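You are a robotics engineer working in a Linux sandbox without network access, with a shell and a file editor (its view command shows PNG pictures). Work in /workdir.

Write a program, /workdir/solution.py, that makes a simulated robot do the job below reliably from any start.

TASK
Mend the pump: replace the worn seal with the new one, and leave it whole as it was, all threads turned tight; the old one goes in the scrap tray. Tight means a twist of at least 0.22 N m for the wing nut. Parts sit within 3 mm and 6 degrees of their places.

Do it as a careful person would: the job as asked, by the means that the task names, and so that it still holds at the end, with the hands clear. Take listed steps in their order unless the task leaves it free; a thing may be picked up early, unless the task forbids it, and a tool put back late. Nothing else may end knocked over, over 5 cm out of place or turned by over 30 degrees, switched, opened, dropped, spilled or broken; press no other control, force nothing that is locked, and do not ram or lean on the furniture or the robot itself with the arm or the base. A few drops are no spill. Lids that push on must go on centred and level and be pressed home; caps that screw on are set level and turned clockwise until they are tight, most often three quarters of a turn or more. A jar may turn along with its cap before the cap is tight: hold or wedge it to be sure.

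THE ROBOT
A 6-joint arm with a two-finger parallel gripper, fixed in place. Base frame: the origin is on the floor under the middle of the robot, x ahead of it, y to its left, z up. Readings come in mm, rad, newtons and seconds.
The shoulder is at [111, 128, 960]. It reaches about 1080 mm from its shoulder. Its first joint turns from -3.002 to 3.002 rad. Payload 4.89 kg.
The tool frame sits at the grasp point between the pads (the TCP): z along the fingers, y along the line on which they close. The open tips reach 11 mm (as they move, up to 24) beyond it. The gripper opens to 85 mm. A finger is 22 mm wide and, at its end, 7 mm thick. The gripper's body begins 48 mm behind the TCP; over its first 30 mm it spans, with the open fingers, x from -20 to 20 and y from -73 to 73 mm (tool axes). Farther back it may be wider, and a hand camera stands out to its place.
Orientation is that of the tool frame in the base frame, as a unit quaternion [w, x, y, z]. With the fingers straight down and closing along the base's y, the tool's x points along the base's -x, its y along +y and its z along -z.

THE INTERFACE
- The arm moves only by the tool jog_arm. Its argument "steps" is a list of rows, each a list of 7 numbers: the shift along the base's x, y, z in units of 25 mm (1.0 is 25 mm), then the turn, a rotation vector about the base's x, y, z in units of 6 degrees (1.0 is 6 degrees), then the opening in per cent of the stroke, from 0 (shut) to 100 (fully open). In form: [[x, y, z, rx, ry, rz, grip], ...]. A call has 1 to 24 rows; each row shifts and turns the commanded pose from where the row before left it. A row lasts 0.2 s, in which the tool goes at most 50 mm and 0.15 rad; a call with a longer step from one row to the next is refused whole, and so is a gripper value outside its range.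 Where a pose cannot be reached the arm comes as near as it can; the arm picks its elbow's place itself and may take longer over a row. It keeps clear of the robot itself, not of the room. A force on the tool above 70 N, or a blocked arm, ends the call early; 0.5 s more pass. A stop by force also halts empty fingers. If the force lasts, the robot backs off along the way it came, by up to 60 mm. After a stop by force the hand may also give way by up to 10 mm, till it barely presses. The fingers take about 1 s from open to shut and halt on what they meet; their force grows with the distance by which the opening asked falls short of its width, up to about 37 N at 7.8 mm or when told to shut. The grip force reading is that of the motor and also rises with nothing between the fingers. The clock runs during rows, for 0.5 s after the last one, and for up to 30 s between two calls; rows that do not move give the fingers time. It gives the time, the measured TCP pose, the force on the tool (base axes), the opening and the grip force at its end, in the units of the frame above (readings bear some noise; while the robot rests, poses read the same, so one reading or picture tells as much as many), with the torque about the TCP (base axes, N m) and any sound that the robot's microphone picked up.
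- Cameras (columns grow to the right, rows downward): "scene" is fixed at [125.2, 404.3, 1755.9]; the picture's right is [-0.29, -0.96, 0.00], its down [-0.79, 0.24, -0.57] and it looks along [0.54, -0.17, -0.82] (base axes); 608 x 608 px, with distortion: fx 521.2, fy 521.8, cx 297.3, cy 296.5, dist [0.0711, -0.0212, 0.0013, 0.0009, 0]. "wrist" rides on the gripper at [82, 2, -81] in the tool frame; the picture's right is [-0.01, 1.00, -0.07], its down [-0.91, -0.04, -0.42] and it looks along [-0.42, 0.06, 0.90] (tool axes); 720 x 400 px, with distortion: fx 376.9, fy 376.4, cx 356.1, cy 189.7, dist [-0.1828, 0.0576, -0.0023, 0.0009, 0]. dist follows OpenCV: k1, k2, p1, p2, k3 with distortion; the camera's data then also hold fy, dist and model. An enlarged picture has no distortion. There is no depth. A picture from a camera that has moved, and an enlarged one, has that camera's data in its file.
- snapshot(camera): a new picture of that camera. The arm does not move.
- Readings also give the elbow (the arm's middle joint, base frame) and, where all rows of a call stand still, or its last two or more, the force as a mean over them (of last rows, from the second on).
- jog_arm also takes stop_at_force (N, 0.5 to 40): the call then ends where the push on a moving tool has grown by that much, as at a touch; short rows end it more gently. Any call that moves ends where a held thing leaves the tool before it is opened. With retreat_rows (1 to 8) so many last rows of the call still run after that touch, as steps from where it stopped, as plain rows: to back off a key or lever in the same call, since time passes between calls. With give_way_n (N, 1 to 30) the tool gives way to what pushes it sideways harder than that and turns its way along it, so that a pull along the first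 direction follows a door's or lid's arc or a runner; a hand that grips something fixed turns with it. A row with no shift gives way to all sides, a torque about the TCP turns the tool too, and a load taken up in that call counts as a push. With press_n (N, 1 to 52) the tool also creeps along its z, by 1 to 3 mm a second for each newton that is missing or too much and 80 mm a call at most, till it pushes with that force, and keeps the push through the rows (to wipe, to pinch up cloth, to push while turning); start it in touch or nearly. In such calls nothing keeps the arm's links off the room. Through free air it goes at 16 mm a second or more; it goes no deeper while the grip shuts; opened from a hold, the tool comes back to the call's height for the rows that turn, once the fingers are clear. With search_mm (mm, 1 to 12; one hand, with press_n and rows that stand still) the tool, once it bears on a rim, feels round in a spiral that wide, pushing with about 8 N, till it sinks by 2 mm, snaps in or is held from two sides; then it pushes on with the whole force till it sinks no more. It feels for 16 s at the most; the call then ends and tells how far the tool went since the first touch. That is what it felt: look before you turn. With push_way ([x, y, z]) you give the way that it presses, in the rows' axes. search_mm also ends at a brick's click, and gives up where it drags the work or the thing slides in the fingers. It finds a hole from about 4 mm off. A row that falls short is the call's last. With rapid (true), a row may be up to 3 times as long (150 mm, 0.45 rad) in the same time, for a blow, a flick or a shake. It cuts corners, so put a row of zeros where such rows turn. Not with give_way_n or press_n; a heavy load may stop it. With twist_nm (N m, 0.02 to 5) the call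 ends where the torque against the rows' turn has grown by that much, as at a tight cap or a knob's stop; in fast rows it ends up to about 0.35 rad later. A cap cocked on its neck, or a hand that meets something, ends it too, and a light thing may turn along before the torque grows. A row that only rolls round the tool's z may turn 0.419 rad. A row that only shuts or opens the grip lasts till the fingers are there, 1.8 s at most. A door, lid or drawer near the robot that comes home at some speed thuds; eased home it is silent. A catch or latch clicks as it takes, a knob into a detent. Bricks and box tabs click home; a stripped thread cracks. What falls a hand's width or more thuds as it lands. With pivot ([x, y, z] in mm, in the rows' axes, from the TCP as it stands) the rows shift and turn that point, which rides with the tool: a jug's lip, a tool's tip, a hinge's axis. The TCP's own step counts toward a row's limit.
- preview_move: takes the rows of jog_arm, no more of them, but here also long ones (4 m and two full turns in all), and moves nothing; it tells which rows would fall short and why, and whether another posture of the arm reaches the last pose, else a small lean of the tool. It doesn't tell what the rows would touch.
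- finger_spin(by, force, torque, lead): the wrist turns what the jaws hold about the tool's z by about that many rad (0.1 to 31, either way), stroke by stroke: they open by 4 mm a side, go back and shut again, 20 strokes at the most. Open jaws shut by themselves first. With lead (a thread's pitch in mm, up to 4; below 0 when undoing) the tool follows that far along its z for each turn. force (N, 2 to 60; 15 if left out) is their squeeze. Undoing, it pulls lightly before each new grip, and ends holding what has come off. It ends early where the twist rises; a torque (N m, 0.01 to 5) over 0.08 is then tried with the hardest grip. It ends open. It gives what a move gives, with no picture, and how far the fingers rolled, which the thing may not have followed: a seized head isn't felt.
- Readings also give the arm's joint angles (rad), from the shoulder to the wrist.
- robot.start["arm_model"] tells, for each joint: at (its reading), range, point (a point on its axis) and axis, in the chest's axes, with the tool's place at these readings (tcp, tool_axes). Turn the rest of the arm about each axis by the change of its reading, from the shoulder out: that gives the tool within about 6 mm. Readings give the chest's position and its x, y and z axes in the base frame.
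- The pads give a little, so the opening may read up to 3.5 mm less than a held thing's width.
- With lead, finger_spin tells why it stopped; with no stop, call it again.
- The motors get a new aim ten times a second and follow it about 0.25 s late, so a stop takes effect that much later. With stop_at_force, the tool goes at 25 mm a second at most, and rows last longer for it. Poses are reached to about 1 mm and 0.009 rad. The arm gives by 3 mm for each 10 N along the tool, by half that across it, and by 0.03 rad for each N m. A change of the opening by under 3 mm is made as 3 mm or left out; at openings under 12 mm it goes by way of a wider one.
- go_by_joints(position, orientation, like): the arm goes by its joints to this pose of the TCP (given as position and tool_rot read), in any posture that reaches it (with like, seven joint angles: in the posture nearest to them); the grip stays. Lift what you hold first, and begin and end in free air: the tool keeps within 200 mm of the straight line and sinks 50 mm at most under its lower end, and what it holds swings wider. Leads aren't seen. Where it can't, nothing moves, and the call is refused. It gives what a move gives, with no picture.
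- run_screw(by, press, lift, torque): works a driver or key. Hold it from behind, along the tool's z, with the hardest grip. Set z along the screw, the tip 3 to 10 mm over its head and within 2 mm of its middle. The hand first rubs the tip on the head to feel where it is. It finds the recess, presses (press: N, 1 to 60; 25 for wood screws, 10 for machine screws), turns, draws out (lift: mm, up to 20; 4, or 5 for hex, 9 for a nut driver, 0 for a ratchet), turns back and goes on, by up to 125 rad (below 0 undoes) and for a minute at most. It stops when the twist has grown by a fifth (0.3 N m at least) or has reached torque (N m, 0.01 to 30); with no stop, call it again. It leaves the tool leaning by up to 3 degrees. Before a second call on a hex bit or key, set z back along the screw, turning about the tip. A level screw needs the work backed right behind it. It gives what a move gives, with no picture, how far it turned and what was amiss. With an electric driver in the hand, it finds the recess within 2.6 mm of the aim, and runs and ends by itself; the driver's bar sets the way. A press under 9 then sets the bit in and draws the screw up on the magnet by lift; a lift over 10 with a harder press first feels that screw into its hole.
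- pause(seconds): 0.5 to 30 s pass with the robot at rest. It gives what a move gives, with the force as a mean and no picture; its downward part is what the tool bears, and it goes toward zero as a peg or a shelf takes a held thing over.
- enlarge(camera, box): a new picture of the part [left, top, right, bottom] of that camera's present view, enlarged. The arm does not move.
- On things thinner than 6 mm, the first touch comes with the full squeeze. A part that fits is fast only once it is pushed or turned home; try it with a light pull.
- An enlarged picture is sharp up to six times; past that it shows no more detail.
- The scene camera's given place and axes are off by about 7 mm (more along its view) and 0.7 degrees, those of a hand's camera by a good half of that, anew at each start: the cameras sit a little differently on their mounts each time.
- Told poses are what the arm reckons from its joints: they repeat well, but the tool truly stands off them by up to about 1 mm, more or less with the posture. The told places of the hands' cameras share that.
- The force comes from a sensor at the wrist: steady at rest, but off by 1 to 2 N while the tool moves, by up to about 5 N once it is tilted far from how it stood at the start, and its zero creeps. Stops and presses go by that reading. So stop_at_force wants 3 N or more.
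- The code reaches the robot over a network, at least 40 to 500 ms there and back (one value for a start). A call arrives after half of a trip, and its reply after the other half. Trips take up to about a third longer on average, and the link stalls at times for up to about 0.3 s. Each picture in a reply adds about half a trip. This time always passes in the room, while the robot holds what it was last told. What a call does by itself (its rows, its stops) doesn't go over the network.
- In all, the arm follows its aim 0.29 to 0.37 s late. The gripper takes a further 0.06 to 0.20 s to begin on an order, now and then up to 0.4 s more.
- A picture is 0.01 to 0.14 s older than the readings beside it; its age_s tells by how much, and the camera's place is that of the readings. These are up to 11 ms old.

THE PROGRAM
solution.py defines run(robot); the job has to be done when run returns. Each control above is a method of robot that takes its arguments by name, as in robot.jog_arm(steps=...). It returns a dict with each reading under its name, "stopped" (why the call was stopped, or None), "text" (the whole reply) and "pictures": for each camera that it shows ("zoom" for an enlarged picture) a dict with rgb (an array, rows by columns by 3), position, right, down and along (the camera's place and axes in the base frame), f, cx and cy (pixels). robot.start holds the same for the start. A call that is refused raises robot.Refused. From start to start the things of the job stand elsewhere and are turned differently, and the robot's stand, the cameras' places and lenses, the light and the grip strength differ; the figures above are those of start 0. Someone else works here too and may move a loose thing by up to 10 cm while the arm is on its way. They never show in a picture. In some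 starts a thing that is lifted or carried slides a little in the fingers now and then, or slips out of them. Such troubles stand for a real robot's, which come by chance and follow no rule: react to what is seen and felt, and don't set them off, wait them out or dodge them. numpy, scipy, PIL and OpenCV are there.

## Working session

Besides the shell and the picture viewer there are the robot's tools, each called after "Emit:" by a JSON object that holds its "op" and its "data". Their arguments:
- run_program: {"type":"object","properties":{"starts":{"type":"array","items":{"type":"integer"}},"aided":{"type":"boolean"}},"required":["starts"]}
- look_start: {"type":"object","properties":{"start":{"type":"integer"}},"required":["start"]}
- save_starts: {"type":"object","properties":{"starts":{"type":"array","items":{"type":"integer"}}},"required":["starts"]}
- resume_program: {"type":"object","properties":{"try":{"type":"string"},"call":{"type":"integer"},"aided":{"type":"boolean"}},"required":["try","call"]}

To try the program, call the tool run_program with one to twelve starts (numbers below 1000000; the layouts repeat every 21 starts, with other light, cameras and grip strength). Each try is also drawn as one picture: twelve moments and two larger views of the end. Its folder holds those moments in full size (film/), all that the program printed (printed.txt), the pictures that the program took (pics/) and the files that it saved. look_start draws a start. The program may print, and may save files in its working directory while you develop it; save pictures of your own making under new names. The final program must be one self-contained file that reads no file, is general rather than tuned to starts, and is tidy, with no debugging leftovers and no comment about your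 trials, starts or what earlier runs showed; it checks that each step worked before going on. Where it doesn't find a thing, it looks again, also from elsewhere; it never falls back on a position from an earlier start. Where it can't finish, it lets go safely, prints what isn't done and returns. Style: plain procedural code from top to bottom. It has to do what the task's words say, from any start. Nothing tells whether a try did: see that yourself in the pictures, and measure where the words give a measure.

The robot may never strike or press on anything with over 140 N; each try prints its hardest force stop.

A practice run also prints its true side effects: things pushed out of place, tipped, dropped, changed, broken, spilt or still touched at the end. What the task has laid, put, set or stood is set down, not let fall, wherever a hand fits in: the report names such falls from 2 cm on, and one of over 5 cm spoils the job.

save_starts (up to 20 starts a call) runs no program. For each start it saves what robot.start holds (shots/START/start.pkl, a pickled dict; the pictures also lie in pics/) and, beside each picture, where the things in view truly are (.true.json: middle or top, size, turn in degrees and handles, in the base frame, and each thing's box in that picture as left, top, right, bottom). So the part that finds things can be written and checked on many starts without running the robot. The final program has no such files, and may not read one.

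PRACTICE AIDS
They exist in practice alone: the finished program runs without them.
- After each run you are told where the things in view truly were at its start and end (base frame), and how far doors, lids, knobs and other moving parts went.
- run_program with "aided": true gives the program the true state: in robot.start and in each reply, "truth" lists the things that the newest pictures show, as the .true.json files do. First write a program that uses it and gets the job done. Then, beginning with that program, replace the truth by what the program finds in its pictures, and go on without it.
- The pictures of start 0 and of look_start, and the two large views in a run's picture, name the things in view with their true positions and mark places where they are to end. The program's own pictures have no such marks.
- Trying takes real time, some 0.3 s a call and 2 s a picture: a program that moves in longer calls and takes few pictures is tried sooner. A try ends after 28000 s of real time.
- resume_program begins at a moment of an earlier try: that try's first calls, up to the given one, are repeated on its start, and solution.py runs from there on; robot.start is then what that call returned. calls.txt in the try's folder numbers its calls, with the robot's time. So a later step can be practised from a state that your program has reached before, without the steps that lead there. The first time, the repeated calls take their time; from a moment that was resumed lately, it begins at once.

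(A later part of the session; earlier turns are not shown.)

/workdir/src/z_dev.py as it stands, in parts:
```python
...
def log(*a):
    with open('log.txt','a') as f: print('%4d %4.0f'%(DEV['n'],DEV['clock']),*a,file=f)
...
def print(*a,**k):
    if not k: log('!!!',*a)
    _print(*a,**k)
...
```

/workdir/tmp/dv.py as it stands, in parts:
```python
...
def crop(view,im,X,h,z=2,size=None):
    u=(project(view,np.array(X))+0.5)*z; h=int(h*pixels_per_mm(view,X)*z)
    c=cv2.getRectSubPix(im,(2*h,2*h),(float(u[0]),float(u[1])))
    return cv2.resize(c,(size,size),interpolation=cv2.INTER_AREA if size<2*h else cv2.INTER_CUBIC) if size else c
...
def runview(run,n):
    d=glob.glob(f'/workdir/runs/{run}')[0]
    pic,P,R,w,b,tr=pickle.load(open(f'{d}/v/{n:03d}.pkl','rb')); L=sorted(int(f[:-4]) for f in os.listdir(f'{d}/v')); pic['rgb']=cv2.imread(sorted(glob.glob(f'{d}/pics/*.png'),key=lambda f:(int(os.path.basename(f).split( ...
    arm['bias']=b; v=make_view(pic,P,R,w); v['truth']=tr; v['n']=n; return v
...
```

Emit:
{"op": "run_program", "data": {"starts": [0,2,4,6,7,8,9,11], "aided": true}}

```text
start 0: the program ran to its end; ended at 1176 s after 623 calls; force stops 0; side effects: none; picture: runs/021_start0/film.png
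truly, at the start (base frame, mm): pool pump motor middle [609.0, 415.0, 838.0], turned -69.0 degrees; new seal middle [874.0, 371.0, 752.0], turned 120.0 degrees; brass impeller middle [605.0, 414.0, 911.0], turned -69.0 degrees; pump casing middle [600.0, 412.0, 910.0], turned -69.0 degrees; wing nut middle [664.0, 436.0, 935.0], turned -69.0 degrees; wing nut middle [557.0, 454.0, 936.0], turned 61.0 degrees; wing nut middle [595.0, 352.0, 935.0], turned -69.0 degrees; tray top [722.0, 578.0, 746.0], turned -50.0 degrees
truly, at the end (base frame, mm): pool pump motor middle [609.0, 415.0, 838.0], turned -70.0 degrees; brass impeller middle [605.0, 414.0, 911.0], turned -70.0 degrees; pump casing middle [600.0, 412.0, 910.0], turned -69.0 degrees; wing nut middle [664.0, 436.0, 935.0], turned 37.0 degrees; wing nut middle [557.0, 454.0, 935.0], turned -150.0 degrees; wing nut middle [595.0, 352.0, 935.0], turned -15.0 degrees; worn seal middle [724.0, 584.0, 753.0], turned -60.0 degrees; tray top [722.0, 578.0, 746.0], turned -50.0 degrees; scrap tray middle [722.0, 578.0, 754.0], turned -50.0 degrees; pump leaflet middle [968.0, 676.0, 875.0], turned -29.0 degrees; seal card middle [863.0, 353.0, 743.0], turned -6.0 degrees
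truly, parts that move: white mailer right inner wall turns from 90 (shut) to 0 (open) degrees: 0 at the start, 0 to 0 on the way, 0 at the end
While trying to take off the impeller: the impeller slipped out of the fingers.
The pump is mended.

start 2: the program ran to its end; ended at 950 s after 601 calls; force stops 0; side effects: none; picture: runs/021_start2/film.png
truly, at the start (base frame, mm): pool pump motor middle [865.0, 303.0, 830.0], turned -34.0 degrees; new seal middle [888.0, 85.0, 752.0], turned 147.0 degrees; pump casing middle [860.0, 296.0, 895.0], turned -34.0 degrees; wing nut middle [894.0, 347.0, 917.0], turned 120.0 degrees; wing nut middle [807.0, 304.0, 918.0], turned -131.0 degrees; wing nut middle [888.0, 250.0, 918.0], turned -58.0 degrees; tray top [652.0, 215.0, 747.0], turned -155.0 degrees
truly, at the end (base frame, mm): pool pump motor middle [865.0, 304.0, 830.0], turned -34.0 degrees; pump casing middle [860.0, 298.0, 895.0], turned -34.0 degrees; wing nut middle [894.0, 348.0, 917.0], turned -112.0 degrees; wing nut middle [807.0, 305.0, 917.0], turned 87.0 degrees; worn seal middle [655.0, 220.0, 754.0], turned -75.0 degrees; tray top [652.0, 215.0, 747.0], turned -155.0 degrees; scrap tray middle [652.0, 215.0, 755.0], turned -155.0 degrees; seal card middle [899.0, 101.0, 744.0], turned -58.0 degrees
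The pump is mended.

start 4: the program ran to its end; ended at 1031 s after 630 calls; force stops 0; side effects: none; picture: runs/021_start4/film.png
truly, at the start (base frame, mm): pool pump motor middle [805.0, 427.0, 824.0], turned -72.0 degrees; new seal middle [1007.0, 195.0, 750.0], turned -42.0 degrees; pump casing middle [797.0, 424.0, 886.0], turned -72.0 degrees; wing nut middle [852.0, 442.0, 907.0], turned -72.0 degrees; wing nut middle [762.0, 462.0, 908.0], turned -35.0 degrees; wing nut middle [790.0, 373.0, 908.0], turned -41.0 degrees; tray top [658.0, 577.0, 746.0], turned -44.0 degrees
truly, at the end (base frame, mm): pool pump motor middle [804.0, 427.0, 824.0], turned -72.0 degrees; pump casing middle [797.0, 425.0, 886.0], turned -72.0 degrees; wing nut middle [852.0, 442.0, 907.0], turned 117.0 degrees; wing nut middle [762.0, 462.0, 907.0], turned 120.0 degrees; wing nut middle [790.0, 373.0, 907.0], turned 86.0 degrees; worn seal middle [664.0, 580.0, 752.0], turned -60.0 degrees; tray top [658.0, 577.0, 746.0], turned -44.0 degrees; scrap tray middle [658.0, 577.0, 754.0], turned -44.0 degrees
While trying to fit the spring: the spring is not where it was.
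The pump is mended.

start 6: the program ran to its end; ended at 419 s after 201 calls; force stops 0; side effects: none; picture: runs/021_start6/film.png
truly, at the start (base frame, mm): pool pump motor middle [797.0, 199.0, 825.0], turned -69.0 degrees; new seal middle [968.0, -122.0, 750.0], turned 101.0 degrees; pump casing middle [790.0, 196.0, 889.0], turned -69.0 degrees; wing nut middle [846.0, 217.0, 912.0], turned 145.0 degrees; wing nut middle [752.0, 233.0, 911.0], turned -69.0 degrees; wing nut middle [785.0, 144.0, 911.0], turned -69.0 degrees; tray top [709.0, 418.0, 745.0], turned -67.0 degrees
truly, at the end (base frame, mm): pool pump motor middle [797.0, 199.0, 825.0], turned -70.0 degrees; new seal middle [968.0, -122.0, 750.0], turned 101.0 degrees; pump casing middle [789.0, 196.0, 889.0], turned -70.0 degrees; wing nut middle [662.0, 239.0, 751.0], turned -169.0 degrees; wing nut middle [708.0, 88.0, 751.0], turned 39.0 degrees; wing nut middle [721.0, 75.0, 748.0], turned -105.0 degrees; tray top [709.0, 418.0, 745.0], turned -67.0 degrees; seal card middle [977.0, -126.0, 742.0], turned -66.0 degrees; pump leaflet middle [1158.0, -9.0, 865.0], turned -55.0 degrees; scrap tray middle [709.0, 418.0, 753.0], turned -67.0 degrees
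While trying to take off the third wing nut: the third wing nut is not where it was.
While trying to take off the third wing nut: the third wing nut slipped out of the fingers.
While trying to take off the third wing nut: the third wing nut cannot be reached.
While trying to take off the third wing nut: the third wing nut cannot be reached.
While trying to take off the third wing nut: the third wing nut cannot be reached.
Not done: take off the third wing nut; take off the casing; take off the impeller; take off the spring; put the worn seal in the scrap tray; fit the new seal; fit the spring; fit the impeller; fit the casing; fit and tighten the third wing nut; fit and tighten the second wing nut; fit and tighten the first wing nut; make sure that the worn seal is still in the scrap tray.

start 7: the program ran to its end; ended at 1011 s after 592 calls; force stops 0; side effects: none; picture: runs/021_start7/film.png
truly, at the start (base frame, mm): pool pump motor middle [805.0, 197.0, 833.0], turned 3.0 degrees; new seal middle [963.0, 15.0, 754.0], turned -72.0 degrees; pump casing middle [805.0, 188.0, 899.0], turned 3.0 degrees; wing nut middle [802.0, 251.0, 922.0], turned 167.0 degrees; wing nut middle [756.0, 162.0, 923.0], turned 59.0 degrees; wing nut middle [856.0, 167.0, 923.0], turned 18.0 degrees; tray top [676.0, 460.0, 749.0], turned -63.0 degrees
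truly, at the end (base frame, mm): pool pump motor middle [805.0, 196.0, 833.0], turned 3.0 degrees; pump casing middle [804.0, 188.0, 899.0], turned 3.0 degrees; wing nut middle [856.0, 167.0, 922.0], turned -145.0 degrees; worn seal middle [680.0, 464.0, 756.0], turned -60.0 degrees; tray top [676.0, 460.0, 749.0], turned -63.0 degrees; scrap tray middle [676.0, 460.0, 757.0], turned -63.0 degrees; bearing box middle [386.0, 613.0, 753.0], turned -93.0 degrees
The pump is mended.

start 8: the program ran to its end; ended at 906 s after 524 calls; force stops 0; side effects: none; picture: runs/021_start8/film.png
truly, at the start (base frame, mm): pool pump motor middle [794.0, -43.0, 839.0], turned -64.0 degrees; new seal middle [991.0, -116.0, 757.0], turned -22.0 degrees; brass impeller middle [791.0, -45.0, 908.0], turned -64.0 degrees; pump casing middle [786.0, -47.0, 907.0], turned -64.0 degrees; wing nut middle [844.0, -19.0, 931.0], turned 56.0 degrees; wing nut middle [742.0, -12.0, 932.0], turned -49.0 degrees; wing nut middle [787.0, -104.0, 930.0], turned -64.0 degrees; tray top [738.0, 337.0, 752.0], turned -61.0 degrees
truly, at the end (base frame, mm): pool pump motor middle [794.0, -43.0, 839.0], turned -64.0 degrees; brass impeller middle [791.0, -45.0, 908.0], turned -63.0 degrees; pump casing middle [787.0, -47.0, 907.0], turned -64.0 degrees; wing nut middle [761.0, 96.0, 758.0], turned -46.0 degrees; wing nut middle [821.0, 151.0, 758.0], turned -24.0 degrees; wing nut middle [623.0, 246.0, 755.0], turned 51.0 degrees; worn seal middle [739.0, 342.0, 759.0], turned -73.0 degrees; tray top [737.0, 340.0, 752.0], turned -60.0 degrees; scrap tray middle [737.0, 340.0, 761.0], turned -60.0 degrees
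truly, parts that move: white mailer right inner wall turns from 90 (shut) to 0 (open) degrees: 0 at the start, 0 to 0 on the way, 0 at the end; white mailer right wall top turns from 90 (shut) to 0 (open) degrees: 0 at the start, 0 to 0 on the way, 0 at the end; white mailer right back ear turns from 90 (shut) to 0 (open) degrees: 0 at the start, 0 to 0 on the way, 0 at the end; white mailer right outer wall turns from 90 (shut) to 0 (open) degrees: 0 at the start, 0 to 0 on the way, 0 at the end; white mailer right lid wing turns from 90 (shut) to 0 (open) degrees: 0 at the start, 0 to 0 on the way, 0 at the end
While trying to take off the first wing nut: the first wing nut is not where it was.
While trying to fit and tighten the third wing nut: the third wing nut slipped out of the fingers.
While trying to fit and tighten the third wing nut: the third wing nut is not where it was.
While trying to fit and tighten the third wing nut: the third wing nut is not where it was.
While trying to fit and tighten the third wing nut: the third wing nut is not where it was.
While trying to fit and tighten the third wing nut: the third wing nut was not found.
Not done: fit and tighten the third wing nut; fit and tighten the second wing nut; fit and tighten the first wing nut; make sure that the worn seal is still in the scrap tray.

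start 9: the program ran to its end; ended at 993 s after 647 calls; force stops 0; side effects: none; picture: runs/021_start9/film.png
truly, at the start (base frame, mm): pool pump motor middle [714.0, 405.0, 836.0], turned -89.0 degrees; new seal middle [1000.0, 265.0, 758.0], turned -49.0 degrees; pump casing middle [706.0, 404.0, 901.0], turned -89.0 degrees; wing nut middle [767.0, 406.0, 925.0], turned 84.0 degrees; wing nut middle [682.0, 453.0, 924.0], turned -14.0 degrees; wing nut middle [684.0, 355.0, 925.0], turned 130.0 degrees; tray top [587.0, 604.0, 753.0], turned -30.0 degrees
truly, at the end (base frame, mm): pool pump motor middle [714.0, 405.0, 836.0], turned -89.0 degrees; pump casing middle [705.0, 404.0, 901.0], turned -89.0 degrees; wing nut middle [767.0, 406.0, 923.0], turned -155.0 degrees; wing nut middle [682.0, 453.0, 923.0], turned 35.0 degrees; wing nut middle [684.0, 355.0, 923.0], turned -178.0 degrees; worn seal middle [592.0, 608.0, 760.0], turned -45.0 degrees; tray top [587.0, 604.0, 753.0], turned -30.0 degrees; scrap tray middle [587.0, 604.0, 761.0], turned -30.0 degrees; carbon brush box middle [336.0, 794.0, 758.0], turned -77.0 degrees; bearing box middle [276.0, 676.0, 757.0], turned -50.0 degrees
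The pump is mended.

start 11: the program ran to its end; ended at 1099 s after 658 calls; force stops 0; side effects: none; picture: runs/021_start11/film.png
truly, at the start (base frame, mm): pool pump motor middle [797.0, 347.0, 831.0], turned -75.0 degrees; new seal middle [855.0, 117.0, 751.0], turned 103.0 degrees; pump casing middle [788.0, 345.0, 898.0], turned -75.0 degrees; wing nut middle [849.0, 361.0, 921.0], turned -75.0 degrees; wing nut middle [752.0, 387.0, 921.0], turned -123.0 degrees; wing nut middle [778.0, 290.0, 921.0], turned -75.0 degrees; tray top [578.0, 557.0, 745.0], turned -38.0 degrees
truly, at the end (base frame, mm): pool pump motor middle [797.0, 347.0, 831.0], turned -76.0 degrees; pump casing middle [789.0, 346.0, 898.0], turned -76.0 degrees; wing nut middle [850.0, 361.0, 921.0], turned 36.0 degrees; wing nut middle [753.0, 388.0, 921.0], turned 44.0 degrees; wing nut middle [778.0, 291.0, 921.0], turned -1.0 degrees; worn seal middle [581.0, 560.0, 752.0], turned -60.0 degrees; tray top [578.0, 557.0, 745.0], turned -38.0 degrees; scrap tray middle [578.0, 557.0, 753.0], turned -38.0 degrees; carbon brush box middle [391.0, 774.0, 750.0], turned -45.0 degrees; bearing box middle [325.0, 747.0, 764.0], turned -45.0 degrees
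The pump is mended.
```

```bash
cd /workdir; cat > tmp/S <<'E'
#!/bin/bash
for d in /workdir/runs/$1_*; do echo -n "${d##*start}: "; grep -E "TIGHT" $d/log.txt | awk '{printf "%s/%s ",$7,$9}'; echo -n " tries:"; grep -E "SINK.*True (6|4.5)" $d/log.txt | awk '{print $4}' | uniq -c | awk '{printf " %s=%s",$2,$1}'; echo; done
E
chmod +x tmp/S; tmp/S 021
```

```text
0: 0.46/-0.7 0.37/-0.5 0.41/-0.5  tries: new=1 spring=1 impeller=1 casing=1 third=2 second=1 first=1
11: 0.41/0.1 0.37/-0.0 0.38/0.1  tries: new=1 spring=1 impeller=5 casing=1 third=1 second=1 first=1
2: 0.40/-0.4 0.44/-0.1 0.43/-1.3  tries: new=1 spring=1 impeller=1 casing=1 third=1 second=1 first=1
4: 0.43/-0.4 0.47/-0.3 0.39/-0.7  tries: new=1 spring=1 impeller=2 casing=1 third=1 second=2 first=1
6:  tries:
7: 0.41/-0.4 0.40/-0.4 0.39/-0.1  tries: new=1 spring=1 impeller=1 casing=1 third=1 second=1 first=1
8:  tries: new=1 spring=1 impeller=1 casing=1
9: 0.41/-1.3 0.43/-0.8 0.42/-0.8  tries: new=1 spring=1 impeller=1 casing=1 third=1 second=1 first=1
```

```bash
cd /workdir && F='s/ln [0-9.]+ //; s/ T \[[^]]*\]//; s/reaches<//'; for x in 6 8; do echo == $x; grep -n '!!!' runs/021_start$x/log.txt | awk '{printf "%s ",$2}'; echo; done; n=$(grep '!!!' runs/021_start6/log.txt | head -1 | awk '{print $1}'); tmp/L 021_6 $((n-1)) $n 150 | sed -E "$F";  n=$(grep '!!!' runs/021_start6/log.txt | sed -n 2p | awk '{print $1}'); tmp/L 021_6 $((n-4)) $((n+8)) 130 | sed -E "$F"; echo;  n=$(grep '!!!' runs/021_start8/log.txt | head -1 | awk '{print $1}'); tmp/L 021_8 $((n-1)) $n 150 | sed -E "$F"; n=$(grep '!!!' runs/021_start8/log.txt | sed -n 2p | awk '{print $1}'); tmp/L 021_8 $((n-3)) $n 130 | sed -E "$F"; tmp/L 021_8 $n 600 130 | grep -E "SEE|!!!|STOP|set_opening<grasp" | sed -E "$F" | head -24; n=$(grep '!!!' runs/021_start0/log.txt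 | head -1 | awk '{print $1}'); tmp/L 021_0 $((n-2)) $((n+7)) 130 | sed -E "$F"
```

```text
== 6
174 195 201 201 201 201 
== 8
92 435 454 468 498 524 524 
 173 372 set_opening<grip_hub [784.3 144.5 942.9] rl 3.02 F [-1.99,0.37,3.34] w 3.6 
 174 375 turn_nut<stroke [784.5 144.4 943.3] rl -0.12 F [-4.3,-0.9,6.0] w 3.2 
 174 375 !!! While trying to take off the third wing nut: the third wing nut is not where it was.
 191 403 rise [784.4 143.7 955.5] rl -3.01 F [-0.4,-0.1,-0.2] w 13.3 
 192 403 SEE look_in_hand<look_in_hand NUT [192] [785.48 142.57 929.4 ] [0.07 0.42 -16.93] k 0.912 sup 0.54
 192 403 HOLD third wing nut True [1.3 0.99 26.1 ] [0.2 0.03] est [785.48 142.57 929.4 ] true ([785.0,143.0,934.0],-10.0,0,924.0)
 193 404 travel [784.4 144.2 981.1] rl -3.01 F [-0.3,0.3,0.0] w 13.3 
 194 407 travel [785. 56.9 980.5] rl -1.85 F [-0.5,0.2,-0.2] w 13.3 
 195 409 travel [785.4 56.8 812.3] rl -1.86 F [-0.1,0.2,0.0] w 0.0 heard: thud stopped in row
 195 409 !!! While trying to take off the third wing nut: the third wing nut slipped out of the fingers.
 196 410 set_opening<clear_hand [785.3 56.7 812. ] rl -1.86 F [-0.17,0.13,0.27] w 16.8 
 197 413 rise [784.5 57. 972.2] rl -1.86 F [0.0,0.6,0.1] w 16.8 
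 198 414 travel [784.6 56.7 974.5] rl -1.86 F [-0.3,0.6,0.2] w 85.2 
 199 418 travel [785.3 56.8 998.3] rl -0.00 F [-0.1,0.0,-0.2] w 85.2 
 201 418 SEE recognise<find_again NUT [201] [972.52 -115.72 741.59] [0. 0. -58.41] k 0.912 sup 0.42
 201 418 !!! While trying to take off the third wing nut: the third wing nut cannot be reached.
 201 418 !!! While trying to take off the third wing nut: the third wing nut cannot be reached.
 201 418 !!! While trying to take off the third wing nut: the third wing nut cannot be reached.
 201 418 === CHECKPOINT 17 call 201 rt 659 end
 201 418 !!! Not done: take off the third wing nut; take off the casing; take off the impeller; take off the spring; put the worn 

 91 194 set_opening<grip_hub [843.8 -18.5 962.7] rl 3.01 F [-0.56,-0.12,2.97] w 3.6 
 92 197 turn_nut<stroke [843.9 -18.6 962.8] rl -0.12 F [-0.9,-0.6,3.8] w 3.6 
 92 197 !!! While trying to take off the first wing nut: the first wing nut is not where it was.
 432 784 set_opening<grasp [689.5 135.5 774.1] rl 0.46 F [-0.4,0.31,-0.19] w 13.9 
 433 784 SEE look_in_hand<look_in_hand NUT [433] [689.31 135.85 748. ] [-0.03 -0.32 155.38] k 0.977 sup 0.92
 433 784 HOLD third wing nut True [0.28 0.29 26.1 ] [0.39 -0.25] est [689.31 135.85 748. ] true ([688.0,136.0,759.0],-25.0,0,749.0
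 434 786 rise [689.3 135.6 794. ] rl 0.46 F [-0.4,0.3,-1.4] w 13.9 
 435 788 travel [688.6 135.6 995.1] rl 0.46 F [-0.1,0.0,-1.2] w 0.0 heard: thud stopped in row 
 435 788 !!! While trying to fit and tighten the third wing nut: the third wing nut slipped out of the fingers.
 435 788 !!! While trying to fit and tighten the third wing nut: the third wing nut slipped out of the fingers.
 440 793 SEE recognise<find_again NUT [440] [707.01 295.17 747.99] [0. 0. 121.35] k 0.977 sup 0.33
 441 793 SEE recognise<find_again NUT [441] [688.86 328.22 747.99] [0. 0. 101.76] k 0.977 sup 0.50
 444 800 SEE recognise<pick_up NUT [444] [682.75 337.61 747.99] [0. 0. 119.87] k 0.977 sup 0.51
 450 810 SEE recognise<grasp NUT [450] [681.44 340.92 747.99] [0. 0. 120.4] k 0.977 sup 0.48
 454 816 set_opening<grasp [681. 340.9 776.1] rl 1.36 F [-1.04,-0.91,5.66] w 2.9 
 454 816 !!! While trying to fit and tighten the third wing nut: the third wing nut is not where it was.
 460 825 SEE recognise<find_again NUT [460] [786.58 297.2 747.99] [0. 0. 32.] k 0.977 sup 0.23
 461 825 SEE recognise<find_again NUT [461] [755.28 278.43 747.99] [0. 0. 30.56] k 0.977 sup 0.25
 462 825 SEE recognise<find_again NUT [462] [764.61 284.37 747.99] [0. 0. 32.03] k 0.977 sup 0.25
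 465 830 SEE recognise<find_again NUT [465] [626.72 243.37 747.99] [0. 0. 49.37] k 0.977 sup 0.43
 468 835 SEE recognise<pick_up NUT [468] [614.39 241.65 747.99] [0. 0. 79.88] k 0.977 sup 0.33
 468 835 !!! While trying to fit and tighten the third wing nut: the third wing nut is not where it was.
 473 842 SEE recognise<find_again NUT [473] [805.69 466.77 747.99] [0. 0. -48.96] k 0.977 sup 0.11
 474 842 SEE recognise<find_again NUT [474] [829.09 473.01 747.99] [0. 0. -69.76] k 0.977 sup 0.19
 475 842 SEE recognise<find_again NUT [475] [831.76 473.43 747.99] [0. 0. -78.45] k 0.977 sup 0.17
 478 847 SEE recognise<find_again NUT [478] [625.08 241.67 747.99] [0. 0. 19.94] k 0.977 sup 0.34
 479 847 SEE recognise<find_again NUT [479] [674.21 376.77 747.99] [0. 0. 57.45] k 0.977 sup 0.29
 480 847 SEE recognise<find_again NUT [480] [729.5 275.53 747.99] [0. 0. -2.47] k 0.977 sup 0.30
 483 854 SEE recognise<find_again NUT [483] [774.97 25.5 747.99] [0. 0. 43.6] k 0.977 sup 0.26
 484 854 SEE recognise<find_again NUT [484] [617.42 250.44 747.99] [0. 0. 147.62] k 0.977 sup 0.24
 485 854 SEE recognise<find_again NUT [485] [617.54 251.4 747.99] [0. 0. -34.67] k 0.977 sup 0.21
 488 859 SEE recognise<find_again NUT [488] [836.61 112.87 747.99] [0. 0. 36.62] k 0.977 sup 0.02
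 489 859 SEE recognise<find_again NUT [489] [810. 113.53 747.99] [0. 0. 99.33] k 0.977 sup 0.22
 202 443 set_opening<grasp [605.1 413.8 935.6] rl 0.10 F [0.57,-0.35,0.25] w 24.4 
 203 443 SEE look_in_hand<look_in_hand IMPELLER [203] [605.08 413.84 900.66] [-0.06 -0.11 20.11] k 1.039 sup 0.91
 203 443 HOLD impeller True [0.04 0.27 34.94] [0.03 -0.27] est [605.08 413.84 900.66] true ([605.0,414.0,911.0],-69.0,0,901.0)
 204 446 rise [605. 413.8 967.2] rl 0.10 F [0.2,-0.7,-0.4] w 0.0 stopped in row 7: the held thin
 204 446 !!! While trying to take off the impeller: the impeller slipped out of the fingers.
 205 448 set_opening<clear_hand [605. 413.8 967.2] rl 0.10 F [0.37,-0.16,-0.52] w 16.8 
 206 449 rise [605.1 413.9 999.1] rl 0.10 F [0.2,0.0,-0.2] w 16.8 
 207 451 travel [605.4 414. 1038.3] rl 0.10 F [0.4,-0.4,-0.6] w 70.0 
 208 451 SEE track_pump<check_pump OPEN_PUMP [208] [605.16 413.94 741.84] [0. 0. 20.27] k 1.039 sup 0.66
 208 451 SEE track_pump<check_pump PIN_TOPS [208] [605.16 413.94 741.84] [0. 0. 20.49] k 1.039 sup 0.63
 208 451 SEE track_pump<check_pump PIN_TOPS [208] [605.16 413.94 741.84] [0. 0. 20.27] k 1.039 sup 0.60
 209 451 SEE find_on_pump<find_on_pump IMPELLER [209] [605.13 413.91 909.78] [0. 0. 20.46] k 1.039 sup 0.97
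 209 451 ONPUMP impeller True [-0.03 -0.03 9.11] ([605.0,414.0,922.0],-69.0,0,911.0)
 210 453 travel [605.4 414. 1038.3] rl 0.10 F [0.2,-0.3,-0.8] w 70.0 
 211 453 SEE track_pump<check_pump OPEN_PUMP [211] [605.12 413.98 741.84] [0. 0. 20.49] k 1.039 sup 0.66
 211 453 SEE track_pump<check_pump PIN_TOPS [211] [605.12 413.98 741.84] [0. 0. 20.46] k 1.039 sup 0.65
 211 453 SEE track_pump<check_pump PIN_TOPS [211] [605.12 413.98 741.84] [0. 0. 20.49] k 1.039 sup 0.63
```

```bash
cd /workdir && cat > tmp/t1.py <<'E'
exec(open('/workdir/tmp/dv.py').read())
ims=[]
for run,n in (('021_start6',200),('021_start8',439)):
    v=runview(run,n); ims.append(cv2.resize(v['rgb'][...,::-1],(630,345),interpolation=cv2.INTER_AREA)); print([(t['centre'],t['yaw'],t['tilt'],t['foot_top_z']) for t in v['truth'] if 'nut' in t['name'] and t['tilt']>10])
top=np.hstack(ims); ims=[]
for n in (441,444,450,468):
    v=runview('021_start8',n); t=[t for t in v['truth'] if 'nut' in t['name'] and t['tilt']>10][0]; print(t)
    ims.append(crop(v,v['rgb'][...,::-1].copy(),t['centre'],26,1,315))
cv2.imwrite('/workdir/tmp/m.png',np.vstack([top,np.hstack(ims)]))
E
python3 tmp/t1.py; tmp/L 021_6 130 172 120 | grep -E "comes_off|ONPUMP|set_opening" | sed -E 's/ln [0-9.]+ //; s/ T \[[^]]*\]//'
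```

```text
[([721.0, 75.0, 748.0], -105.0, 90, [737.0, 759.0])]
[([623.0, 246.0, 755.0], 51.0, 90, [743.0, 767.0])]
{'name': 'wing nut', 'centre': [623.0, 246.0, 755.0], 'size': [33.0, 14.0, 20.0], 'yaw': 51.0, 'tilt': 90, 'foot_top_z': [743.0, 767.0]}
{'name': 'wing nut', 'centre': [623.0, 246.0, 755.0], 'size': [33.0, 14.0, 20.0], 'yaw': 51.0, 'tilt': 90, 'foot_top_z': [743.0, 767.0]}
{'name': 'wing nut', 'centre': [623.0, 246.0, 755.0], 'size': [33.0, 14.0, 20.0], 'yaw': 51.0, 'tilt': 90, 'foot_top_z': [743.0, 767.0]}
{'name': 'wing nut', 'centre': [623.0, 246.0, 755.0], 'size': [33.0, 14.0, 20.0], 'yaw': 51.0, 'tilt': 90, 'foot_top_z': [743.0, 767.0]}
 131 275 set_opening<release [709.5 88.6 773.2] rl -1.12 F [-0.39,-0.01,0.42] w 30.4 
 138 285 ONPUMP third wing nut True [0.13 0.04 0.81] ([785.0,144.0,911.0],-69.0,0,901.0)
 140 289 set_opening<grip_hub [784.8 144.1 928.9] rl 1.23 F [0.27,0.53,0.07] w 13.3 
 145 301 set_opening<grip_hub [784.9 144.6 929.7] rl 3.02 F [-0.56,1.5,0.35] w 12.8 
 150 314 set_opening<grip_hub [784.4 144.2 931.4] rl 3.02 F [-0.51,0.85,0.18] w 12.4 
 155 326 set_opening<grip_hub [784.9 144.5 931.8] rl 3.02 F [-0.62,-0.01,0.38] w 12.4 
 158 333 comes_off<unscrew [785. 144.1 932.8] rl -3.03 F [0.07,0.0,-8.96] w 12.4 
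 161 341 set_opening<grip_hub [785. 144.4 936.5] rl 3.02 F [-0.21,0.05,0.48] w 12.4 
 164 348 comes_off<unscrew [784.6 144.4 937.7] rl -3.02 F [-0.19,-0.07,-11.65] w 12.4 
 167 356 set_opening<grip_hub [784.7 144.4 938.4] rl 3.02 F [-0.47,0.24,0.35] w 12.4 
 170 363 comes_off<unscrew [784.6 144.3 939. ] rl -3.02 F [-0.32,0.2,-9.43] w 12.4 
```

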